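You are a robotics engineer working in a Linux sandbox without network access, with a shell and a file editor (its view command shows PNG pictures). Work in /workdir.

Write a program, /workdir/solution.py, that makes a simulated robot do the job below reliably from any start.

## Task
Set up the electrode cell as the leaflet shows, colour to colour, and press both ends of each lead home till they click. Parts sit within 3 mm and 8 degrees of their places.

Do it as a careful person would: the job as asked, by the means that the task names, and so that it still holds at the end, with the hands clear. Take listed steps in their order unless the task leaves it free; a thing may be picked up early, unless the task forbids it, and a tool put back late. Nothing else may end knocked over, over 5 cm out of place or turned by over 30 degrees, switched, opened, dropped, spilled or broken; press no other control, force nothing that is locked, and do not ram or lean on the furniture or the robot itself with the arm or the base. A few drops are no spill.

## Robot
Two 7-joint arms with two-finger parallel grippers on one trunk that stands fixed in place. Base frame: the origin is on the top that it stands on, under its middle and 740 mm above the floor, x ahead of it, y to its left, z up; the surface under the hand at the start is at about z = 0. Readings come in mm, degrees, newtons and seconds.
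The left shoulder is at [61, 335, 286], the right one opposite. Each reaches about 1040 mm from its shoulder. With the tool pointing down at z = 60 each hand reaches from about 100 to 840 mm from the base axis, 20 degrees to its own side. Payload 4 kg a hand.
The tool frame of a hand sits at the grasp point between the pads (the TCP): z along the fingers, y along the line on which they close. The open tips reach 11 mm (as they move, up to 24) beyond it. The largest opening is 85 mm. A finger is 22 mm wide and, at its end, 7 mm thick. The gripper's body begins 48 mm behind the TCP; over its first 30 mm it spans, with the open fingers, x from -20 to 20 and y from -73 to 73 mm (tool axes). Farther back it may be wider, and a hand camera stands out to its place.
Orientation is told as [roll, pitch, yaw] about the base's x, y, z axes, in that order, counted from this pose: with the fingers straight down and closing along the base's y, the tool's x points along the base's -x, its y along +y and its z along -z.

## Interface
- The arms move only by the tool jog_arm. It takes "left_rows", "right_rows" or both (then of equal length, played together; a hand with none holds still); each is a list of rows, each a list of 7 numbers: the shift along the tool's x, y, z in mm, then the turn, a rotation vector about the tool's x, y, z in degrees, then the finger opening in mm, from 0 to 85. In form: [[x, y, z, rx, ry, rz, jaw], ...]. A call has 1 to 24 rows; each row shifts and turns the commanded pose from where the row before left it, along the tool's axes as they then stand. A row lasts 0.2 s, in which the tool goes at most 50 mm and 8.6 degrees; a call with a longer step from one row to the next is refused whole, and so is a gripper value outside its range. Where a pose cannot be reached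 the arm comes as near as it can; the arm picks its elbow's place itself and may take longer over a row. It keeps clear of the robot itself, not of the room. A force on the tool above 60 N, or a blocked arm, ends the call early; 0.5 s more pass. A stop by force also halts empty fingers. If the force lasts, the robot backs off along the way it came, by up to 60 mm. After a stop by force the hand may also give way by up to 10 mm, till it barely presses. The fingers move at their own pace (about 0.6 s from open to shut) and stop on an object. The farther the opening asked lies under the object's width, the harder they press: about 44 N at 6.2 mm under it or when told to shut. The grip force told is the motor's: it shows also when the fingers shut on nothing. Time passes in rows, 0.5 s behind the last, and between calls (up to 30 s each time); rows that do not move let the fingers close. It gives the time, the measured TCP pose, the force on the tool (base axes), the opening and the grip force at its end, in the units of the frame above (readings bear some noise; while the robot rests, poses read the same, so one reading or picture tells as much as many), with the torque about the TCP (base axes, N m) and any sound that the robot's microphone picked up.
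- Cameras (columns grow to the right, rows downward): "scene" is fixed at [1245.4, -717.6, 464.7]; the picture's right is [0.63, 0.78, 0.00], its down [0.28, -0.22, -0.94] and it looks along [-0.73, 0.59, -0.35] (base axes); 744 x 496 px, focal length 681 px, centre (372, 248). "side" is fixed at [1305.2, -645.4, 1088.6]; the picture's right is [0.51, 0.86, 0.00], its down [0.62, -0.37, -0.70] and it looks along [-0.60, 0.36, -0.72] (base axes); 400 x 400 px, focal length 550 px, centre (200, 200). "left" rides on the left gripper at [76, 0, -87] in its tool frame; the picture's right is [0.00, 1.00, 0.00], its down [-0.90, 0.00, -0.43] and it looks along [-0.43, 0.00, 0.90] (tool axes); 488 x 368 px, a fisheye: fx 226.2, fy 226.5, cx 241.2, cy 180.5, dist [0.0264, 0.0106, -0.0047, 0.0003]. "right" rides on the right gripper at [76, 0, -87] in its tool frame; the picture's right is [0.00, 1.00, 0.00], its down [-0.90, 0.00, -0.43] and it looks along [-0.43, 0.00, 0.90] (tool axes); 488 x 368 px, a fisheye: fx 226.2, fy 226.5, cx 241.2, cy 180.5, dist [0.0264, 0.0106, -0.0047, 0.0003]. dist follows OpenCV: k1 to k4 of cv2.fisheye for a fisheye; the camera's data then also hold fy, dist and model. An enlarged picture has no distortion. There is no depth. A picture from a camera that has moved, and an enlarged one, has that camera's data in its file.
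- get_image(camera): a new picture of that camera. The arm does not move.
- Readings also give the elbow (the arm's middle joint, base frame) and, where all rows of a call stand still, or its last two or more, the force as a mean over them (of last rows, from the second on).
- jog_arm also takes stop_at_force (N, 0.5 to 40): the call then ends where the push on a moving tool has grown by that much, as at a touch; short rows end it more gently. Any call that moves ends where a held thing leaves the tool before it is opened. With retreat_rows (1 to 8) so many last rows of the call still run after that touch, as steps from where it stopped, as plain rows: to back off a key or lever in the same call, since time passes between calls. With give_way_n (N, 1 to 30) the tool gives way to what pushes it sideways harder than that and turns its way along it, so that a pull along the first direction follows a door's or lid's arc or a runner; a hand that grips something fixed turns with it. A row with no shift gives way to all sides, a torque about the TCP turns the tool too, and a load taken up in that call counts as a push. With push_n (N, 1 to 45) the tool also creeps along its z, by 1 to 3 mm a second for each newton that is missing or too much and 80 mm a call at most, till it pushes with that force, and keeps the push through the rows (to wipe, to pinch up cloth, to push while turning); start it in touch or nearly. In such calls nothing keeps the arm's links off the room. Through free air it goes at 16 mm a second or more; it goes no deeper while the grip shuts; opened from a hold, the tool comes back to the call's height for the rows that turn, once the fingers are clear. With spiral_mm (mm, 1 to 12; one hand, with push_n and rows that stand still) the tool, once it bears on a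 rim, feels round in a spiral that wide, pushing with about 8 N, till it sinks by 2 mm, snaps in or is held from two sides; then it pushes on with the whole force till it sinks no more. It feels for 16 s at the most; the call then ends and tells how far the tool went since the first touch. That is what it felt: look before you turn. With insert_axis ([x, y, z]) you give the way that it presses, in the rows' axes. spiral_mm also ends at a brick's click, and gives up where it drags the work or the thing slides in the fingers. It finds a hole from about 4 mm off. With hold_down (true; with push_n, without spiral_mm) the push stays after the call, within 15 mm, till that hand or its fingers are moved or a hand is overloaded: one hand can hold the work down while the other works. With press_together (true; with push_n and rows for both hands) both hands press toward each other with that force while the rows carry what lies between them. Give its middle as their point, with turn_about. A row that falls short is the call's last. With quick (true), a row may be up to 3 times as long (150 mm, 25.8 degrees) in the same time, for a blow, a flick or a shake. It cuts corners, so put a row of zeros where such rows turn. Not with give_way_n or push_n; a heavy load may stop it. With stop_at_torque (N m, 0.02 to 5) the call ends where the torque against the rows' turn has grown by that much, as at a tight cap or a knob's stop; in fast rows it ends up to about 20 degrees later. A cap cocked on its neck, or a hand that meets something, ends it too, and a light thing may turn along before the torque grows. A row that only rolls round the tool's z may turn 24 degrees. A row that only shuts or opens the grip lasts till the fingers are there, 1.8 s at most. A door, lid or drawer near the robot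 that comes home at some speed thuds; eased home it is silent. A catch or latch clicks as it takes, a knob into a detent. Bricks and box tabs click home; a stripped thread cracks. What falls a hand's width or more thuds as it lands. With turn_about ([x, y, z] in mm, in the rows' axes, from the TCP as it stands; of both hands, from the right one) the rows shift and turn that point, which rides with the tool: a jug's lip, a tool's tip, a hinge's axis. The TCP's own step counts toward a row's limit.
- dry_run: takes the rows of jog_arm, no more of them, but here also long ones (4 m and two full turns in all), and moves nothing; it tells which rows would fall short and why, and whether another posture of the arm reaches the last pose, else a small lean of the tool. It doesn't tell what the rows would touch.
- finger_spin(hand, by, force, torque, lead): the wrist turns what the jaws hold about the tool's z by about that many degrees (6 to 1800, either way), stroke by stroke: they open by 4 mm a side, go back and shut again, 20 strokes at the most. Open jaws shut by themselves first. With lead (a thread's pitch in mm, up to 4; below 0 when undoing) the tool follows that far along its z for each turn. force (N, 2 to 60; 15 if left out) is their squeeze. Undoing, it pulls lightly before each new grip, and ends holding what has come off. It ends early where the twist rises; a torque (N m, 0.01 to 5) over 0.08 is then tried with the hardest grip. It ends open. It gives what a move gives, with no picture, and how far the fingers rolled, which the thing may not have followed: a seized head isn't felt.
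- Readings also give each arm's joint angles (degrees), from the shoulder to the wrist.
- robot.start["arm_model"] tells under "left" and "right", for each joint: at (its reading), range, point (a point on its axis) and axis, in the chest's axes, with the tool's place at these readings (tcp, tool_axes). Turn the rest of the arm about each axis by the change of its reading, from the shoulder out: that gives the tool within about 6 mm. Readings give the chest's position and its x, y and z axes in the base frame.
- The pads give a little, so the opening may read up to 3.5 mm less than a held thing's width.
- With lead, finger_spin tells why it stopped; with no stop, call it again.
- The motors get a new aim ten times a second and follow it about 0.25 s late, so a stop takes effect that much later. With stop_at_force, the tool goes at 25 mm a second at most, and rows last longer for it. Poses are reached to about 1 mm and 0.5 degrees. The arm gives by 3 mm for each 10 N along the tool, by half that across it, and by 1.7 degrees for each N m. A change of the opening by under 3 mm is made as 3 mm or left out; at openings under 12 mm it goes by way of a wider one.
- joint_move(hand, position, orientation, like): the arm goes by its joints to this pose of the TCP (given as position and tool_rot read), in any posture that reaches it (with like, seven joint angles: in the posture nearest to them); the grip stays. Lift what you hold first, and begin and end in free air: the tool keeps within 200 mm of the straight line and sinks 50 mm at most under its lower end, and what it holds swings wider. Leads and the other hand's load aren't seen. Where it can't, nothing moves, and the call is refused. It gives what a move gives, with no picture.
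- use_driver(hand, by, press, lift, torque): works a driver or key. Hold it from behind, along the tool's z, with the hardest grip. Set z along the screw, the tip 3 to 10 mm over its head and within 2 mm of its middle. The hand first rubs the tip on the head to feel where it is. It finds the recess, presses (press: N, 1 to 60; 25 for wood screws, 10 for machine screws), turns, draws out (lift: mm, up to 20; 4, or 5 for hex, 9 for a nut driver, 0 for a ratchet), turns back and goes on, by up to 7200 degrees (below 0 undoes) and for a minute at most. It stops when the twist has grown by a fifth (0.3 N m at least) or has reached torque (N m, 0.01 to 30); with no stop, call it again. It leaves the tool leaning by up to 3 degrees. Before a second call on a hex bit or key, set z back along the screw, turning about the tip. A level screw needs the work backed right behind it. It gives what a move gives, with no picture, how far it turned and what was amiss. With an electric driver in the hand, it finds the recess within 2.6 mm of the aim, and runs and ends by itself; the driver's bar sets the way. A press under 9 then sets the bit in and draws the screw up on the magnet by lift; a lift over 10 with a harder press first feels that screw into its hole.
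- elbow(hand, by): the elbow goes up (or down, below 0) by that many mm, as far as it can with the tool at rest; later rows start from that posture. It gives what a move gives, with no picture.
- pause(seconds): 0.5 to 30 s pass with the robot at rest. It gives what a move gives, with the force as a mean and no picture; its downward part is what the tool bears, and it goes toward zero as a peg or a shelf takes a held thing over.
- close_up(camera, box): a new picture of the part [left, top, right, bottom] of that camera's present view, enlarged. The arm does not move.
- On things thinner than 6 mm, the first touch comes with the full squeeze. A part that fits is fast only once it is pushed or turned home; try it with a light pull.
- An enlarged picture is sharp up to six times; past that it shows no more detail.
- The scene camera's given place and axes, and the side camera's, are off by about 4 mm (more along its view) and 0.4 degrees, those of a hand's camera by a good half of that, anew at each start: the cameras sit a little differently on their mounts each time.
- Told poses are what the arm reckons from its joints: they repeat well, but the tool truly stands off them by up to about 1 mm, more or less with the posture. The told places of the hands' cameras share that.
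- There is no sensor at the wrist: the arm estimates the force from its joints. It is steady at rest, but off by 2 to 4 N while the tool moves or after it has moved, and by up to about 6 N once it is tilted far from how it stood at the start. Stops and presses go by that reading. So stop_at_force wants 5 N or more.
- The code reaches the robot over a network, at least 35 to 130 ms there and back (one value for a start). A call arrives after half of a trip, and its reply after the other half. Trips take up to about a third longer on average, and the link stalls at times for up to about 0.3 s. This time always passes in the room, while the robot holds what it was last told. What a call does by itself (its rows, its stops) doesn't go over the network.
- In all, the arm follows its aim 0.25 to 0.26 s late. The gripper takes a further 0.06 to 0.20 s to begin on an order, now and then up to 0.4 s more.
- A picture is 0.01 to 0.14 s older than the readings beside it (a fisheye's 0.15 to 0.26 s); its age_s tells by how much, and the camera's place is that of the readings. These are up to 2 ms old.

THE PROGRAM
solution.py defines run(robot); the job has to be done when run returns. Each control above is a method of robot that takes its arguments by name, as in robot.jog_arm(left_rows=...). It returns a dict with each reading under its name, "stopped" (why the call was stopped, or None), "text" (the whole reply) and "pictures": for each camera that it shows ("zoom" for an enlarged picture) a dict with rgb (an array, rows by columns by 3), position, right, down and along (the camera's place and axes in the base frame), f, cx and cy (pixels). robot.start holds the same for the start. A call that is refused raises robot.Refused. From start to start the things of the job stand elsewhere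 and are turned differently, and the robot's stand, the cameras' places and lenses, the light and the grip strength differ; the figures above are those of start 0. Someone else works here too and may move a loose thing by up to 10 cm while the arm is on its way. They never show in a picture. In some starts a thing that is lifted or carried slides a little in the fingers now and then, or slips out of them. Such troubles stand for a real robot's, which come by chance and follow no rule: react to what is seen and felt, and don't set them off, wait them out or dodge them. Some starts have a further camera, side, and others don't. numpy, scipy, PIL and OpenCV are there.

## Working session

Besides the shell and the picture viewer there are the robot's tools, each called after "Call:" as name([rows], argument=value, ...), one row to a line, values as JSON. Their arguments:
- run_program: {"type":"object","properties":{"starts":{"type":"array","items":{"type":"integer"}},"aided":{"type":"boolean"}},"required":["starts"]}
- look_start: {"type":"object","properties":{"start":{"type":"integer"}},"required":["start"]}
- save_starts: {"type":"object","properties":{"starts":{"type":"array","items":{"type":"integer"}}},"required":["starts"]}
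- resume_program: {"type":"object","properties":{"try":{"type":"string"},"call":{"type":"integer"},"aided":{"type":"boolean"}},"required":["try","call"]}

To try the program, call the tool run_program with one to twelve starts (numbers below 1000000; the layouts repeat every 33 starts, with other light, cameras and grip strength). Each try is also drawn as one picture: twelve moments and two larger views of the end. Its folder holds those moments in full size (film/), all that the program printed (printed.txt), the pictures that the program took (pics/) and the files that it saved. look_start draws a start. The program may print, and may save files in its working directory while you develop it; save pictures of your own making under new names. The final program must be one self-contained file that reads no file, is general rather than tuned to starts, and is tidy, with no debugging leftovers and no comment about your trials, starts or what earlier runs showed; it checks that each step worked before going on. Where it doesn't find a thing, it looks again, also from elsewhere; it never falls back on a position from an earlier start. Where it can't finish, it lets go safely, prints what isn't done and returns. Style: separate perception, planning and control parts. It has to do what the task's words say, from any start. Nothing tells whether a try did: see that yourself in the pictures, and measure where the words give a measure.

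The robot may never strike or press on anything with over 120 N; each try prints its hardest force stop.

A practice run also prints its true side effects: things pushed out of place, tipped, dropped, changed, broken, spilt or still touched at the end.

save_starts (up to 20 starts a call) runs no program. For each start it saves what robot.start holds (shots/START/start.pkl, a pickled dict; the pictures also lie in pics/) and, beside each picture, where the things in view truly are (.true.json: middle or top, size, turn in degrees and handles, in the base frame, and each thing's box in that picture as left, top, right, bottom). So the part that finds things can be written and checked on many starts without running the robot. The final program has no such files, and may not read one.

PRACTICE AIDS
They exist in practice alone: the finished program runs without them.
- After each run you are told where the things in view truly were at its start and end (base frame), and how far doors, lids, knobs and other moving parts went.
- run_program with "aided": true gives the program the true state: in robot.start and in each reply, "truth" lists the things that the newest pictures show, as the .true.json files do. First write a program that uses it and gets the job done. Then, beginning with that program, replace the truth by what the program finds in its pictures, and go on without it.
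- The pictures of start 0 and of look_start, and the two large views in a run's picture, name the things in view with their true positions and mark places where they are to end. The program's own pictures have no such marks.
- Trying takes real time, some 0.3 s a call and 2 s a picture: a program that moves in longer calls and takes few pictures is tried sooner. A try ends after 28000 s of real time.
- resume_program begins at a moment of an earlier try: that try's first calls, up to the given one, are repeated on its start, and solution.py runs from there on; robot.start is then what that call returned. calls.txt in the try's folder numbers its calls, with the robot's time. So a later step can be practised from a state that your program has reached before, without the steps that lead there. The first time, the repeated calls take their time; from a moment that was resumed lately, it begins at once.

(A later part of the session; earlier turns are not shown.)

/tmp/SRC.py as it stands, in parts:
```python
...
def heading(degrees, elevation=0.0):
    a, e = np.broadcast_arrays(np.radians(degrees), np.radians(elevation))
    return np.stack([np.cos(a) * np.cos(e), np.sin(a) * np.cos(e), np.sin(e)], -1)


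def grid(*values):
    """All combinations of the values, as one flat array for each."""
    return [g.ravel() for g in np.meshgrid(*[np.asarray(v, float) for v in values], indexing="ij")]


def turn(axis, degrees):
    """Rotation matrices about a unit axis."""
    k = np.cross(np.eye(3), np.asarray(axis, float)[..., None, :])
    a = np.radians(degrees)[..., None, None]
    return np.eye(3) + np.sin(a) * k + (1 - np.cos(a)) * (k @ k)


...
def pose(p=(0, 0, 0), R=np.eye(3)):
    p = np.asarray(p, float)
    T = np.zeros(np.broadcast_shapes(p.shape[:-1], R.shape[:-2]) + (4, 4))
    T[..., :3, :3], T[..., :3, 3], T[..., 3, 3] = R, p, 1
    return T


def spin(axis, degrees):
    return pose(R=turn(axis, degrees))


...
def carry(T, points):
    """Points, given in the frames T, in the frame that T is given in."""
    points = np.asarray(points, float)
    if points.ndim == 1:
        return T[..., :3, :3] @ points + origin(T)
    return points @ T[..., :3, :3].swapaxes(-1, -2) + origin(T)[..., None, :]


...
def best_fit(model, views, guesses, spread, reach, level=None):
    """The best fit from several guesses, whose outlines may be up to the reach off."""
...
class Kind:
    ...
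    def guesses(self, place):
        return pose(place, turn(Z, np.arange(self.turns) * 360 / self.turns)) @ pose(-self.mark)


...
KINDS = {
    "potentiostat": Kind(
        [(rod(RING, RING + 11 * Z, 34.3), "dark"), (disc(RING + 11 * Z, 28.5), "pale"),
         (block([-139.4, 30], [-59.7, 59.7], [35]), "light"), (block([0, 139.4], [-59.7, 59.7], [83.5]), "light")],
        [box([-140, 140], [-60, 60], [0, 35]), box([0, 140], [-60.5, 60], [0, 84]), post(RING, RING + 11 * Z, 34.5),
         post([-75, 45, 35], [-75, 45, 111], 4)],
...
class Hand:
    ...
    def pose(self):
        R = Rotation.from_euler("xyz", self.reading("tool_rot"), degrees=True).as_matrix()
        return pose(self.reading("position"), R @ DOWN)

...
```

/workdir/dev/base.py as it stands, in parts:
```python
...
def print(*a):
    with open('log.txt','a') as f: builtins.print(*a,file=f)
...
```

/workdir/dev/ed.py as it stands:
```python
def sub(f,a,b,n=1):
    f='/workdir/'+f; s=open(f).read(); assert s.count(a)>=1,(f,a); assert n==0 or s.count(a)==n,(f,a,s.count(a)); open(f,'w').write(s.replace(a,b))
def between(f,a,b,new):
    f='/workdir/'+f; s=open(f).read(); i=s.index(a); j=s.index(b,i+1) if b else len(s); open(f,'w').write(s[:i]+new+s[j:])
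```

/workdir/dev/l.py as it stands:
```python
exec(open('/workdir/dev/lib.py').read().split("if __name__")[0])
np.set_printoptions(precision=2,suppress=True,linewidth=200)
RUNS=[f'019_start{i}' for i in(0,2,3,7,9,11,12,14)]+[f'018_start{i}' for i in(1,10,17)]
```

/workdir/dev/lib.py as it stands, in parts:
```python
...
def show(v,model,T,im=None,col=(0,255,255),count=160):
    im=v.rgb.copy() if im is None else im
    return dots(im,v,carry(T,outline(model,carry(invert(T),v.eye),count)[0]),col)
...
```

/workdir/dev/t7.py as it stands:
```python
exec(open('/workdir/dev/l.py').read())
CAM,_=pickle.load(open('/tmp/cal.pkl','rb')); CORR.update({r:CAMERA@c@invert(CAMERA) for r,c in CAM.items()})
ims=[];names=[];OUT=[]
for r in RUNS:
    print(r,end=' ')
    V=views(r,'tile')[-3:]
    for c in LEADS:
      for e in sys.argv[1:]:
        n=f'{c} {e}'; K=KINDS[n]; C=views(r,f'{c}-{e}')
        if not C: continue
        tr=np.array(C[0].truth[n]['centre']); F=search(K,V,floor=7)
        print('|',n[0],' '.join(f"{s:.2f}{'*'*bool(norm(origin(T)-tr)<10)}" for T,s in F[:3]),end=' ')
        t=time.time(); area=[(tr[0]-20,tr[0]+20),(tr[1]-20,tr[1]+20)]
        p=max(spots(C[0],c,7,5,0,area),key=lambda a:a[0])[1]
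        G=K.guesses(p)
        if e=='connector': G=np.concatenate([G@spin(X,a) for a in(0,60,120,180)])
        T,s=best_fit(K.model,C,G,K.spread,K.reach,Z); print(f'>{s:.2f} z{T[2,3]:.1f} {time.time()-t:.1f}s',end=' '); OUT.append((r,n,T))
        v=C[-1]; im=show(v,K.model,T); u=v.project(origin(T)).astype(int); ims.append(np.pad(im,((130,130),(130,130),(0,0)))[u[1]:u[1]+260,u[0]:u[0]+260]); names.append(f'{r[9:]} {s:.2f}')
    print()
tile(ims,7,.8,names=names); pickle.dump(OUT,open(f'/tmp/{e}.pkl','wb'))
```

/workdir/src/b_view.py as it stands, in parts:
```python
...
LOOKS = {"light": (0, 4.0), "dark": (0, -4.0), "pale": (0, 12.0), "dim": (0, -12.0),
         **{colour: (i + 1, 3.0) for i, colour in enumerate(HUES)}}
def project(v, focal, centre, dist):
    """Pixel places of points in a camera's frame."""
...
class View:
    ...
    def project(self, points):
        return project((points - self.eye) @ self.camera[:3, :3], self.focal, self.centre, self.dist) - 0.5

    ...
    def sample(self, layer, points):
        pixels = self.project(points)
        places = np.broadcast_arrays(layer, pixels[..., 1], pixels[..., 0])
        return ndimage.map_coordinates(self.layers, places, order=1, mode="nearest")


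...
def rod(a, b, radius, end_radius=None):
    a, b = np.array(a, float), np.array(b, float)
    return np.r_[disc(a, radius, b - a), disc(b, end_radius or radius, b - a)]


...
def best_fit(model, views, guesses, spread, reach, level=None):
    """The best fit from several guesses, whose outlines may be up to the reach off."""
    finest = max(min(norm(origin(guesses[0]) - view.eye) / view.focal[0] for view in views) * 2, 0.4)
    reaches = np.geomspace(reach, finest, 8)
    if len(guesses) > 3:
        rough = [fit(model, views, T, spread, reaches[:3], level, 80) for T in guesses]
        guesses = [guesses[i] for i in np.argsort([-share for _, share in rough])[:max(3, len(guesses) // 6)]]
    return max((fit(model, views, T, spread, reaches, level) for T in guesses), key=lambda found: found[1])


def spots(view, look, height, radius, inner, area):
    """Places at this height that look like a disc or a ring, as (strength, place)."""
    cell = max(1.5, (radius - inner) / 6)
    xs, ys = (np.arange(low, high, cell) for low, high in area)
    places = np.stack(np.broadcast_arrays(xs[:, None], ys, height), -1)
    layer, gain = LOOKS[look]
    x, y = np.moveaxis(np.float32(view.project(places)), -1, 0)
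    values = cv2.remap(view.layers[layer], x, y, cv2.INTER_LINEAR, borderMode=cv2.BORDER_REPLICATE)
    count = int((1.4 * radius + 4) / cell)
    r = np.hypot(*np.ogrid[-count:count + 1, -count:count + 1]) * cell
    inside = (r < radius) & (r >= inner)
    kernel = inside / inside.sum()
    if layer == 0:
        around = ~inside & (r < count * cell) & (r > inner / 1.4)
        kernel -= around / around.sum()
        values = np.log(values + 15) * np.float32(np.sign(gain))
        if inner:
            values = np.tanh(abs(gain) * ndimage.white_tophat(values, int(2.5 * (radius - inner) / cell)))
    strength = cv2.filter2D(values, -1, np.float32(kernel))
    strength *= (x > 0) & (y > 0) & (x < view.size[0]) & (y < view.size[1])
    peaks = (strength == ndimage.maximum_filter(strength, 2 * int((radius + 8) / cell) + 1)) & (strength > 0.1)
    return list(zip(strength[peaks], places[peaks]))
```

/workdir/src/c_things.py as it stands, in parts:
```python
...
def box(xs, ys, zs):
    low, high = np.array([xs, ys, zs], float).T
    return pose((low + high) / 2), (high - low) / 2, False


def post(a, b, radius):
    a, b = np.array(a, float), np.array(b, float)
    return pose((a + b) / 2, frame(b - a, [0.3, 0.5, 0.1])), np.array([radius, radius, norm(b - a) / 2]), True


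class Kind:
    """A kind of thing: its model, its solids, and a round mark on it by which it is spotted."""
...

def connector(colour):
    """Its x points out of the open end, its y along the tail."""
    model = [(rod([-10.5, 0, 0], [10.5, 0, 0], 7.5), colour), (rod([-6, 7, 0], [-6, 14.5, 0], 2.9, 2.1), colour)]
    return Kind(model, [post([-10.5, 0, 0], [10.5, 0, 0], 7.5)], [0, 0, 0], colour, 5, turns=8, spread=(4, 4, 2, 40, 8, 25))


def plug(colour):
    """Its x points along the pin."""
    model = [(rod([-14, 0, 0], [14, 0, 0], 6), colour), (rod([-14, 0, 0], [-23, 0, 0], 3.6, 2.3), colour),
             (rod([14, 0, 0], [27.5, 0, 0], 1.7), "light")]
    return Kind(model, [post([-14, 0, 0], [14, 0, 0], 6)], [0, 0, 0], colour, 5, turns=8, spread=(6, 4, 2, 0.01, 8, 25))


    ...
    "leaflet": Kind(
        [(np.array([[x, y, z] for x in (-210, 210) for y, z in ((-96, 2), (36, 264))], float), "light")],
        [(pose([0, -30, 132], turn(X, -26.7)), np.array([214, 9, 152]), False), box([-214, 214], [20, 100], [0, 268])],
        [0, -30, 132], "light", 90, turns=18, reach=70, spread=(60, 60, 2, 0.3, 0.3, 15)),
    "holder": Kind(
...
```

View /tmp/v.png

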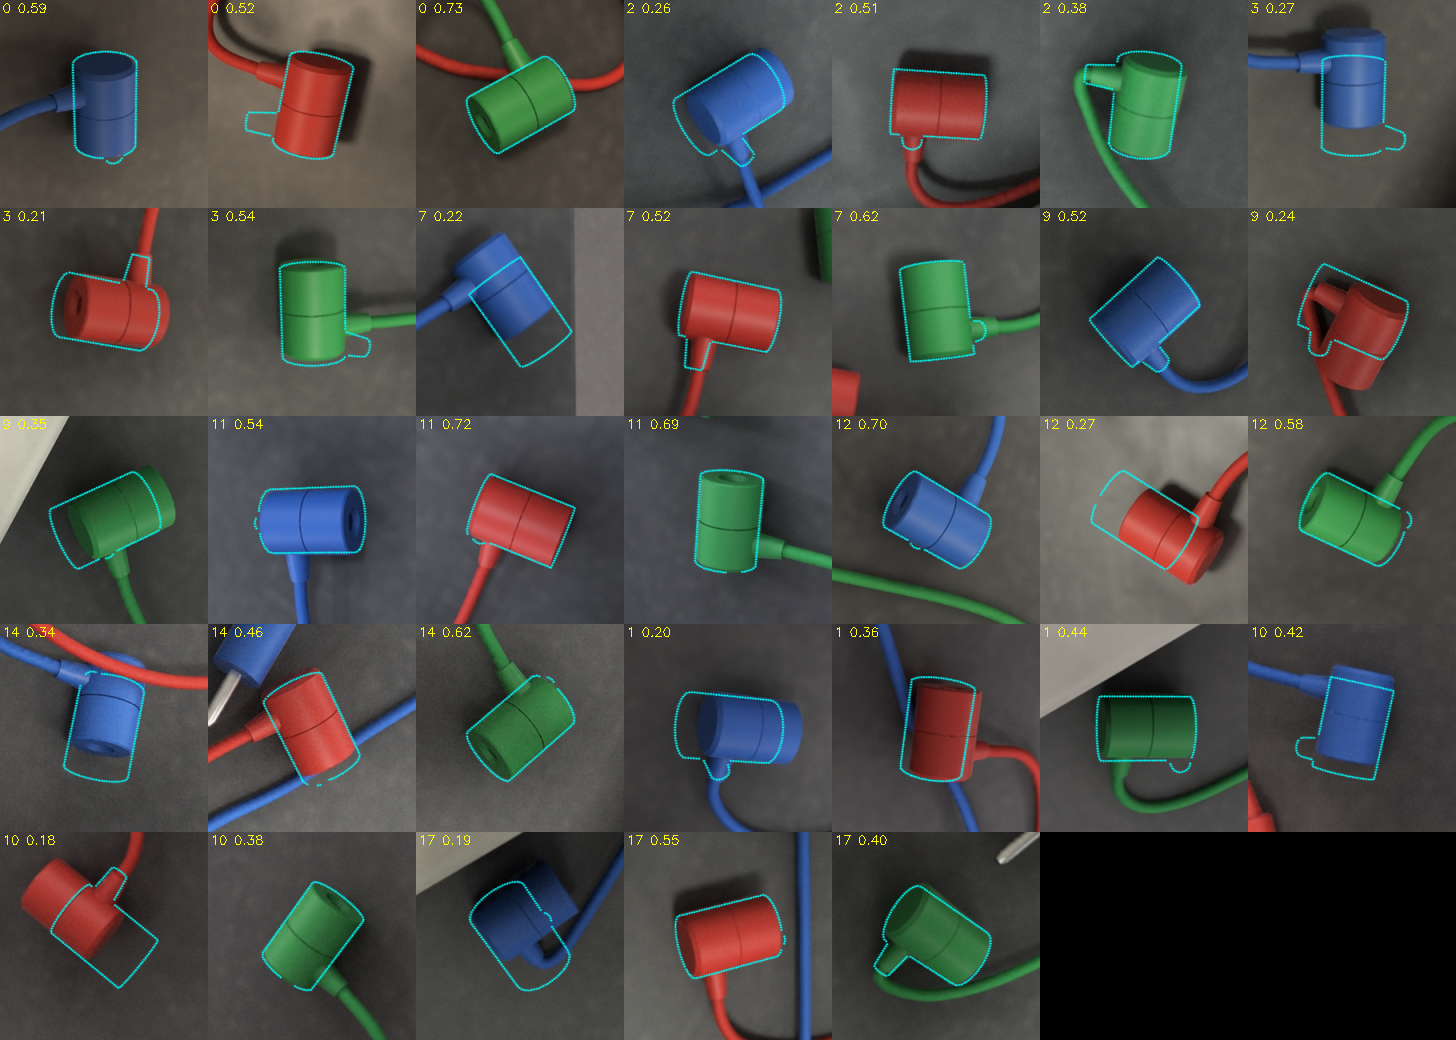

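```bash
cd /workdir; python3 - <<'E'
exec(open('/workdir/dev/ed.py').read())
sub('src/b_view.py','''    kernel = inside / inside.sum()
    if layer == 0:
        around = ~inside & (r < count * cell) & (r > inner / 1.4)
        kernel -= around / around.sum()
''','''    if layer > 0:
        kernel = np.exp(-(r / radius) ** 2)
        kernel /= kernel.sum()
    else:
        around = ~inside & (r < count * cell) & (r > inner / 1.4)
        kernel = inside / inside.sum() - around / around.sum()
''')
sub('src/b_view.py','count = int((1.4 * radius + 4) / cell)','count = int((1.4 * radius + 6) / cell)')
sub('src/b_view.py','for view in views) * 2, 0.4)','for view in views) * 2, 1.2)')
sub('src/c_things.py','(36, 264)','(56, 263)')
sub('src/c_things.py','(pose([0, -30, 132], turn(X, -26.7)), np.array([214, 9, 152]), False), box([-214, 214], [20, 100], [0, 268])],\n        [0, -30, 132]','(pose([0, -20, 132], turn(X, -30.2)), np.array([214, 8, 156]), False), box([-214, 214], [-60, 100], [0, 55]),\n         box([-214, 214], [0, 100], [0, 160]), box([-214, 214], [40, 100], [0, 240])],\n        [0, -20, 132]')
between('src/c_things.py','def connector(','def plug(','''def connector(colour):
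    """Its x points out of the open end, its y along the tail."""
    return Kind([(rod([-10.5, 0, 0], [10.5, 0, 0], 7.5), colour)], [post([-10.5, 0, 0], [10.5, 0, 0], 7.5)],
                [0, 0, 0], colour, 8, turns=8, spread=(4, 4, 2, 0.01, 8, 25))


''')
sub('src/c_things.py','[0, 0, 0], colour, 5, turns=8, spread=(6,','[0, 0, 0], colour, 8, turns=8, spread=(6,')
open('src/c_things.py','a').write('''

def find_tail(body, colour, views):
    """Turn a connector's body so that its tail is where the views show one; how well they do."""
    flip, roll = grid([0, 180], np.arange(0, 360, 6))
    poses = body @ spin(Z, flip) @ spin(X, roll)
    along, around = grid(np.arange(8.0, 15), np.arange(0, 360, 45))
    ring = heading(around)[:, [0, 2, 1]]
    tail, beside = (carry(poses, [-6, 0, 0] + along[:, None] * Y + ring * r[:, None]) for r in (3.3 - along / 10, 4.8 - along / 10))
    score = 0
    for view in views:
        hull = cv2.convexHull(np.float32(view.project(carry(body, rod([-11, 0, 0], [11, 0, 0], 8)))))
        free = np.ones(view.size[::-1], np.uint8)
        cv2.fillConvexPoly(free, np.int32(hull), 0)
        x, y = np.moveaxis(np.clip(view.project(tail), 0, view.size - 1).astype(int), -1, 0)
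        score = score + (free[y, x] * (2 * view.sample(LOOKS[colour][0], tail) - 1)).mean(1) / len(views)
    best = score.argmax()
    return poses[best], score[best] - max(score[flip != flip[best]].max(), 0)
''')
sub('dev/t7.py',"spots(C[0],c,7,5,0,area)","spots(C[0],c,7,8,0,area)")
sub('dev/t7.py',"        if e=='connector': G=np.concatenate([G@spin(X,a) for a in(0,60,120,180)])\n","")
sub('dev/t7.py',"K.reach,Z); print(f'>{s:.2f} z{T[2,3]:.1f} {time.time()-t:.1f}s',end=' ')","K.reach,Z); m=0\n        if e=='connector': T,m=find_tail(T,c,C)\n        print(f'>{s:.2f} {m:.2f} z{T[2,3]:.1f}',end=' ')")
sub('dev/t7.py',"im=show(v,K.model,T)","im=show(v,K.model+[(rod([-6, 7, 0], [-6, 14.5, 0], 2.9, 2.1), c)]*(e=='connector'),T)")
E
python3 dev/t7.py connector
```

```text
019_start0 | b 0.83 0.81* 0.72 >0.70 0.33 z6.3 | r 0.74 0.64* 0.64 >0.69 0.66 z6.3 | g 0.87 0.87* 0.80* >0.82 0.55 z8.0 
019_start2 | b 0.80 0.67 0.65* >0.73 0.75 z8.6 | r 0.75 0.73 0.68* >0.73 0.58 z9.2 | g 0.87 0.80 0.43 >0.58 0.26 z8.5 
019_start3 | b 0.81 0.71* 0.65 >0.83 0.69 z7.5 | r 0.75 0.74 0.59* >0.65 0.59 z7.5 | g 0.82 0.76* 0.76 >0.68 0.37 z7.1 
019_start7 | b 0.77 0.75 0.68* >0.76 0.66 z7.9 | r 0.88 0.76 0.51* >0.72 0.64 z7.0 | g 0.84 0.78* 0.75* >0.79 0.37 z7.3 
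019_start9 | b 0.83 0.77* 0.70* >0.71 0.56 z6.8 | r 0.87 0.69 0.66* >0.56 0.24 z6.9 | g 0.83 0.76* 0.76 >0.78 0.63 z7.5 
019_start11 | b 0.89 0.74 0.73* >0.67 0.49 z8.1 | r 0.77 0.77* 0.75* >0.82 0.50 z9.1 | g 0.89* 0.85* 0.71 >0.80 0.43 z6.5 
019_start12 | b 0.80 0.72* 0.72* >0.82 0.49 z6.5 | r 0.82 0.66 0.63* >0.81 0.76 z6.7 | g 0.86 0.84* 0.80* >0.70 0.49 z6.4 
019_start14 | b 0.75 0.65 0.62* >0.67 0.71 z7.5 | r 0.84 0.81* 0.76 >0.71 0.59 z5.0 | g 0.86* 0.85* 0.77 >0.79 0.52 z6.5 
018_start1 | b 0.80 0.76 0.76* >0.49 0.72 z8.6 | r 0.85* 0.75 0.44 >0.52 0.56 z8.0 | g 0.88* 0.86* 0.66 >0.55 0.55 z8.3 
018_start10 | b 0.74 0.64* 0.48 >0.60 0.71 z8.7 | r 0.62 0.57 0.55 >0.52 0.13 z7.7 | g 0.82* 0.77 0.49 >0.51 0.31 z6.4 
018_start17 | b 0.75* 0.70 0.66* >0.76 0.47 z5.6 | r 0.78 0.77 0.75* >0.73 0.51 z6.2 | g 0.73 0.63* 0.51* >0.62 0.56 z4.5 
```

View /tmp/v.png

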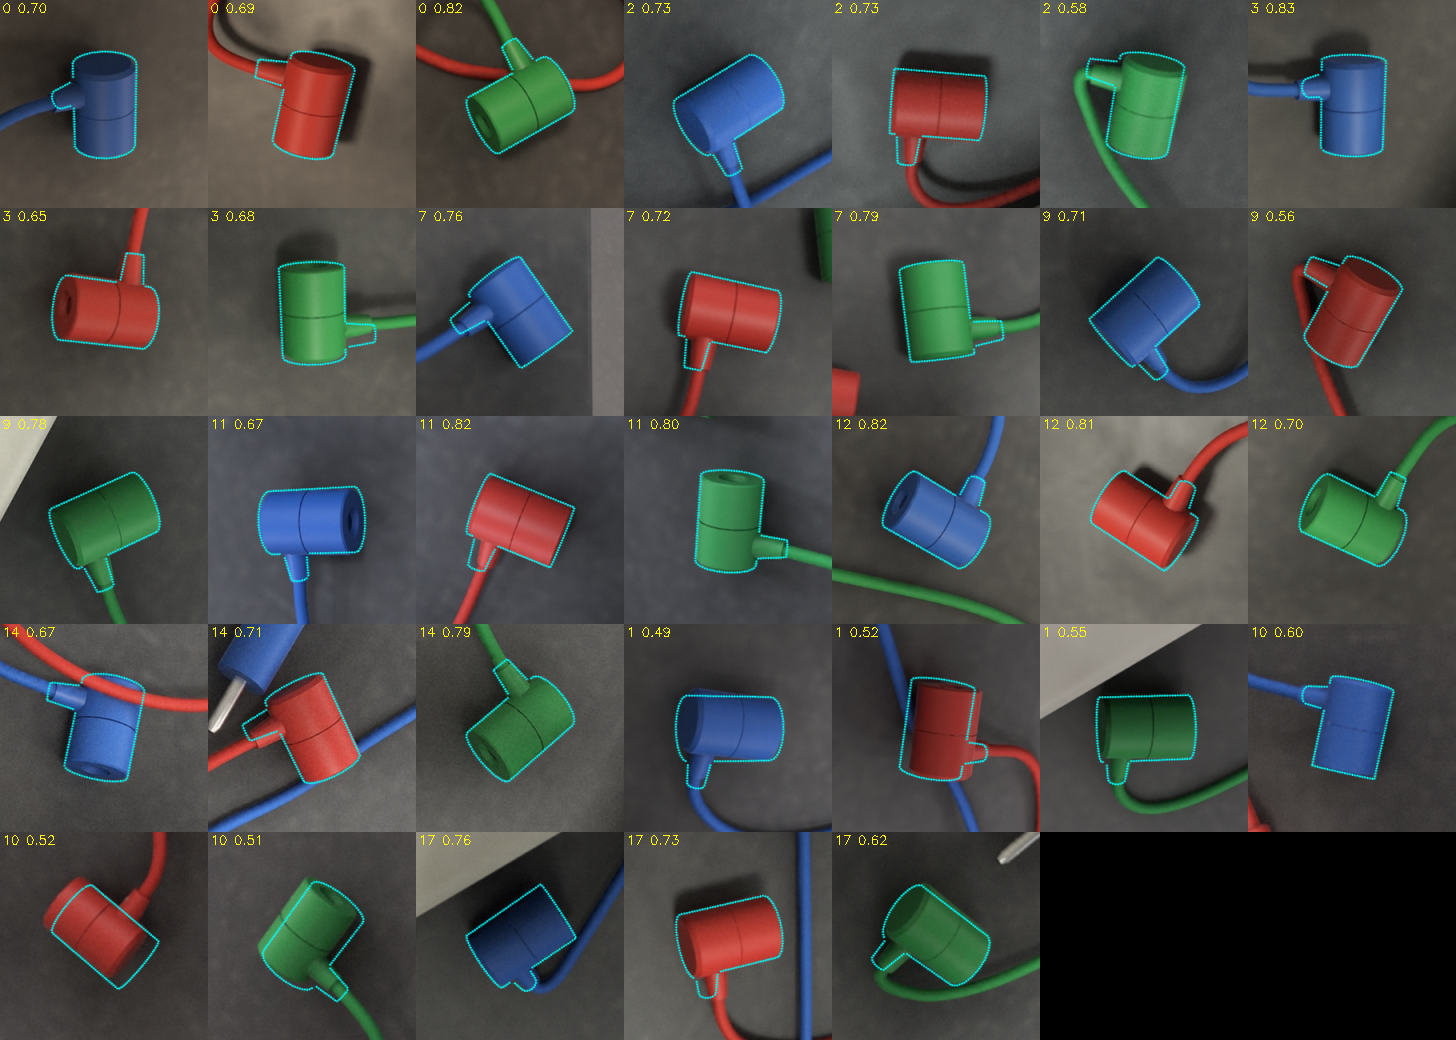

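```bash
cd /workdir; python3 - <<'E'
exec(open('/workdir/dev/ed.py').read())
sub('dev/t7.py',"        if e=='connector': T,m=","        K2=KINDS[c+(' plug' if e=='connector' else ' connector')]; m=best_fit(K2.model,C[:1],K2.guesses(p),K2.spread,K2.reach,Z)[1]; print(f'({best_fit(K.model,C[:1],G,K.spread,K.reach,Z)[1]:.2f} x{m:.2f})',end='')\n        if e=='connector': T,m=")
E
python3 dev/t7.py connector | sed 's/[0-9.*]* [0-9.*]* [0-9.*]* (/(/g'; python3 dev/t7.py plug
```

```text
019_start0 | b (0.85 x0.16)>0.70 0.33 z6.3 | r (0.80 x0.15)>0.69 0.66 z6.3 | g (0.83 x0.23)>0.82 0.55 z8.0 
019_start2 | b (0.78 x0.18)>0.73 0.75 z8.6 | r (0.81 x0.18)>0.73 0.58 z9.2 | g (0.77 x0.16)>0.58 0.26 z8.5 
019_start3 | b (0.84 x0.15)>0.83 0.69 z7.5 | r (0.76 x0.16)>0.65 0.59 z7.5 | g (0.83 x0.25)>0.68 0.37 z7.1 
019_start7 | b (0.80 x0.17)>0.76 0.66 z7.9 | r (0.73 x0.19)>0.72 0.64 z7.0 | g (0.81 x0.13)>0.79 0.37 z7.3 
019_start9 | b (0.77 x0.25)>0.71 0.56 z6.8 | r (0.66 x0.30)>0.56 0.24 z6.9 | g (0.81 x0.18)>0.78 0.63 z7.5 
019_start11 | b (0.83 x0.15)>0.67 0.49 z8.1 | r (0.80 x0.17)>0.82 0.50 z9.1 | g (0.81 x0.24)>0.80 0.43 z6.5 
019_start12 | b (0.84 x0.15)>0.82 0.49 z6.5 | r (0.85 x0.18)>0.81 0.76 z6.7 | g (0.84 x0.16)>0.70 0.49 z6.4 
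019_start14 | b (0.73 x0.14)>0.67 0.71 z7.5 | r (0.77 x0.18)>0.71 0.59 z5.0 | g (0.80 x0.18)>0.79 0.52 z6.5 
018_start1 | b (0.82 x0.18)>0.49 0.72 z8.6 | r (0.83 x0.25)>0.52 0.56 z8.0 | g (0.79 x0.19)>0.55 0.55 z8.3 
018_start10 | b (0.80 x0.19)>0.60 0.71 z8.7 | r (0.77 x0.13)>0.52 0.13 z7.7 | g (0.79 x0.20)>0.51 0.31 z6.4 
018_start17 | b (0.83 x0.20)>0.76 0.47 z5.6 | r (0.77 x0.23)>0.73 0.51 z6.2 | g (0.81 x0.20)>0.62 0.56 z4.5 
019_start0 | b 0.79* 0.74* 0.47 (0.69 x0.23)>0.66 0.23 z5.8 | r 0.68* 0.55* 0.36 (0.59 x0.33)>0.57 0.33 z5.5 | g 0.82* 0.80* 0.34 (0.78 x0.26)>0.74 0.26 z5.8 
019_start2 | b 0.68* 0.62* 0.30 (0.74 x0.23)>0.63 0.23 z6.6 | r 0.60* 0.59* 0.30 (0.58 x0.24)>0.59 0.24 z7.3 | g 0.75* 0.74* 0.39 (0.73 x0.21)>0.70 0.21 z6.4 
019_start3 | b 0.78* 0.67* 0.45 (0.72 x0.23)>0.65 0.23 z5.4 | r 0.67* 0.61* 0.35 (0.69 x0.23)>0.57 0.23 z6.1 | g 0.86* 0.83* 0.39 (0.70 x0.27)>0.64 0.27 z5.6 
019_start7 | b 0.73* 0.61* 0.43 (0.72 x0.27)>0.67 0.27 z6.5 | r 0.62* 0.59* 0.31 (0.61 x0.25)>0.58 0.25 z6.8 | g 0.78* 0.75* 0.27 (0.78 x0.20)>0.75 0.20 z6.1 
019_start9 | b 0.84* 0.73* 0.44 (0.72 x0.22)>0.67 0.22 z5.9 | r 0.69* 0.66* 0.29 (0.59 x0.27)>0.60 0.27 z5.3 | g 0.87* 0.83* 0.44 (0.74 x0.19)>0.72 0.19 z5.2 
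019_start11 | b 0.66* 0.55 0.43 (0.74 x0.27)>0.67 0.27 z7.3 | r 0.61 0.60* 0.37 (0.32 x0.39)>0.55 0.39 z5.9 | g 0.92* 0.89* 0.59 (0.74 x0.20)>0.51 0.20 z6.9 
019_start12 | b 0.81* 0.80* 0.38 (0.76 x0.21)>0.65 0.21 z5.0 | r 0.75* 0.66* 0.47 (0.70 x0.23)>0.63 0.23 z6.0 | g 0.83* 0.81* 0.41 (0.74 x0.32)>0.70 0.32 z6.2 
019_start14 | b 0.76* 0.42 0.38 (0.77 x0.22)>0.69 0.22 z4.8 | r 0.78* 0.72* 0.51 (0.71 x0.28)>0.59 0.28 z4.5 | g 0.91* 0.89* 0.38 (0.77 x0.35)>0.75 0.35 z4.9 
018_start1 | b 0.71* 0.44 0.34 (0.74 x0.22)>0.64 0.22 z6.1 | r 0.72* 0.42 0.39 (0.74 x0.23)>0.64 0.23 z5.9 | g 0.82* 0.47 0.34 (0.76 x0.34)>0.70 0.34 z6.9 
018_start10 | b 0.60* 0.36 0.35 (0.73 x0.27)>0.61 0.27 z9.3 | r 0.41 0.40 0.34 (0.68 x0.23)>0.50 0.23 z4.7 | g 0.83* 0.48 0.31 (0.73 x0.19)>0.69 0.19 z6.7 
018_start17 | b 0.44 0.44 0.40 (0.32 x0.25)>0.17 0.25 z5.8 | r 0.67* 0.62* 0.38 (0.61 x0.21)>0.54 0.21 z4.6 | g 0.76* 0.35 0.32 (0.69 x0.23)>0.62 0.23 z4.2 
```

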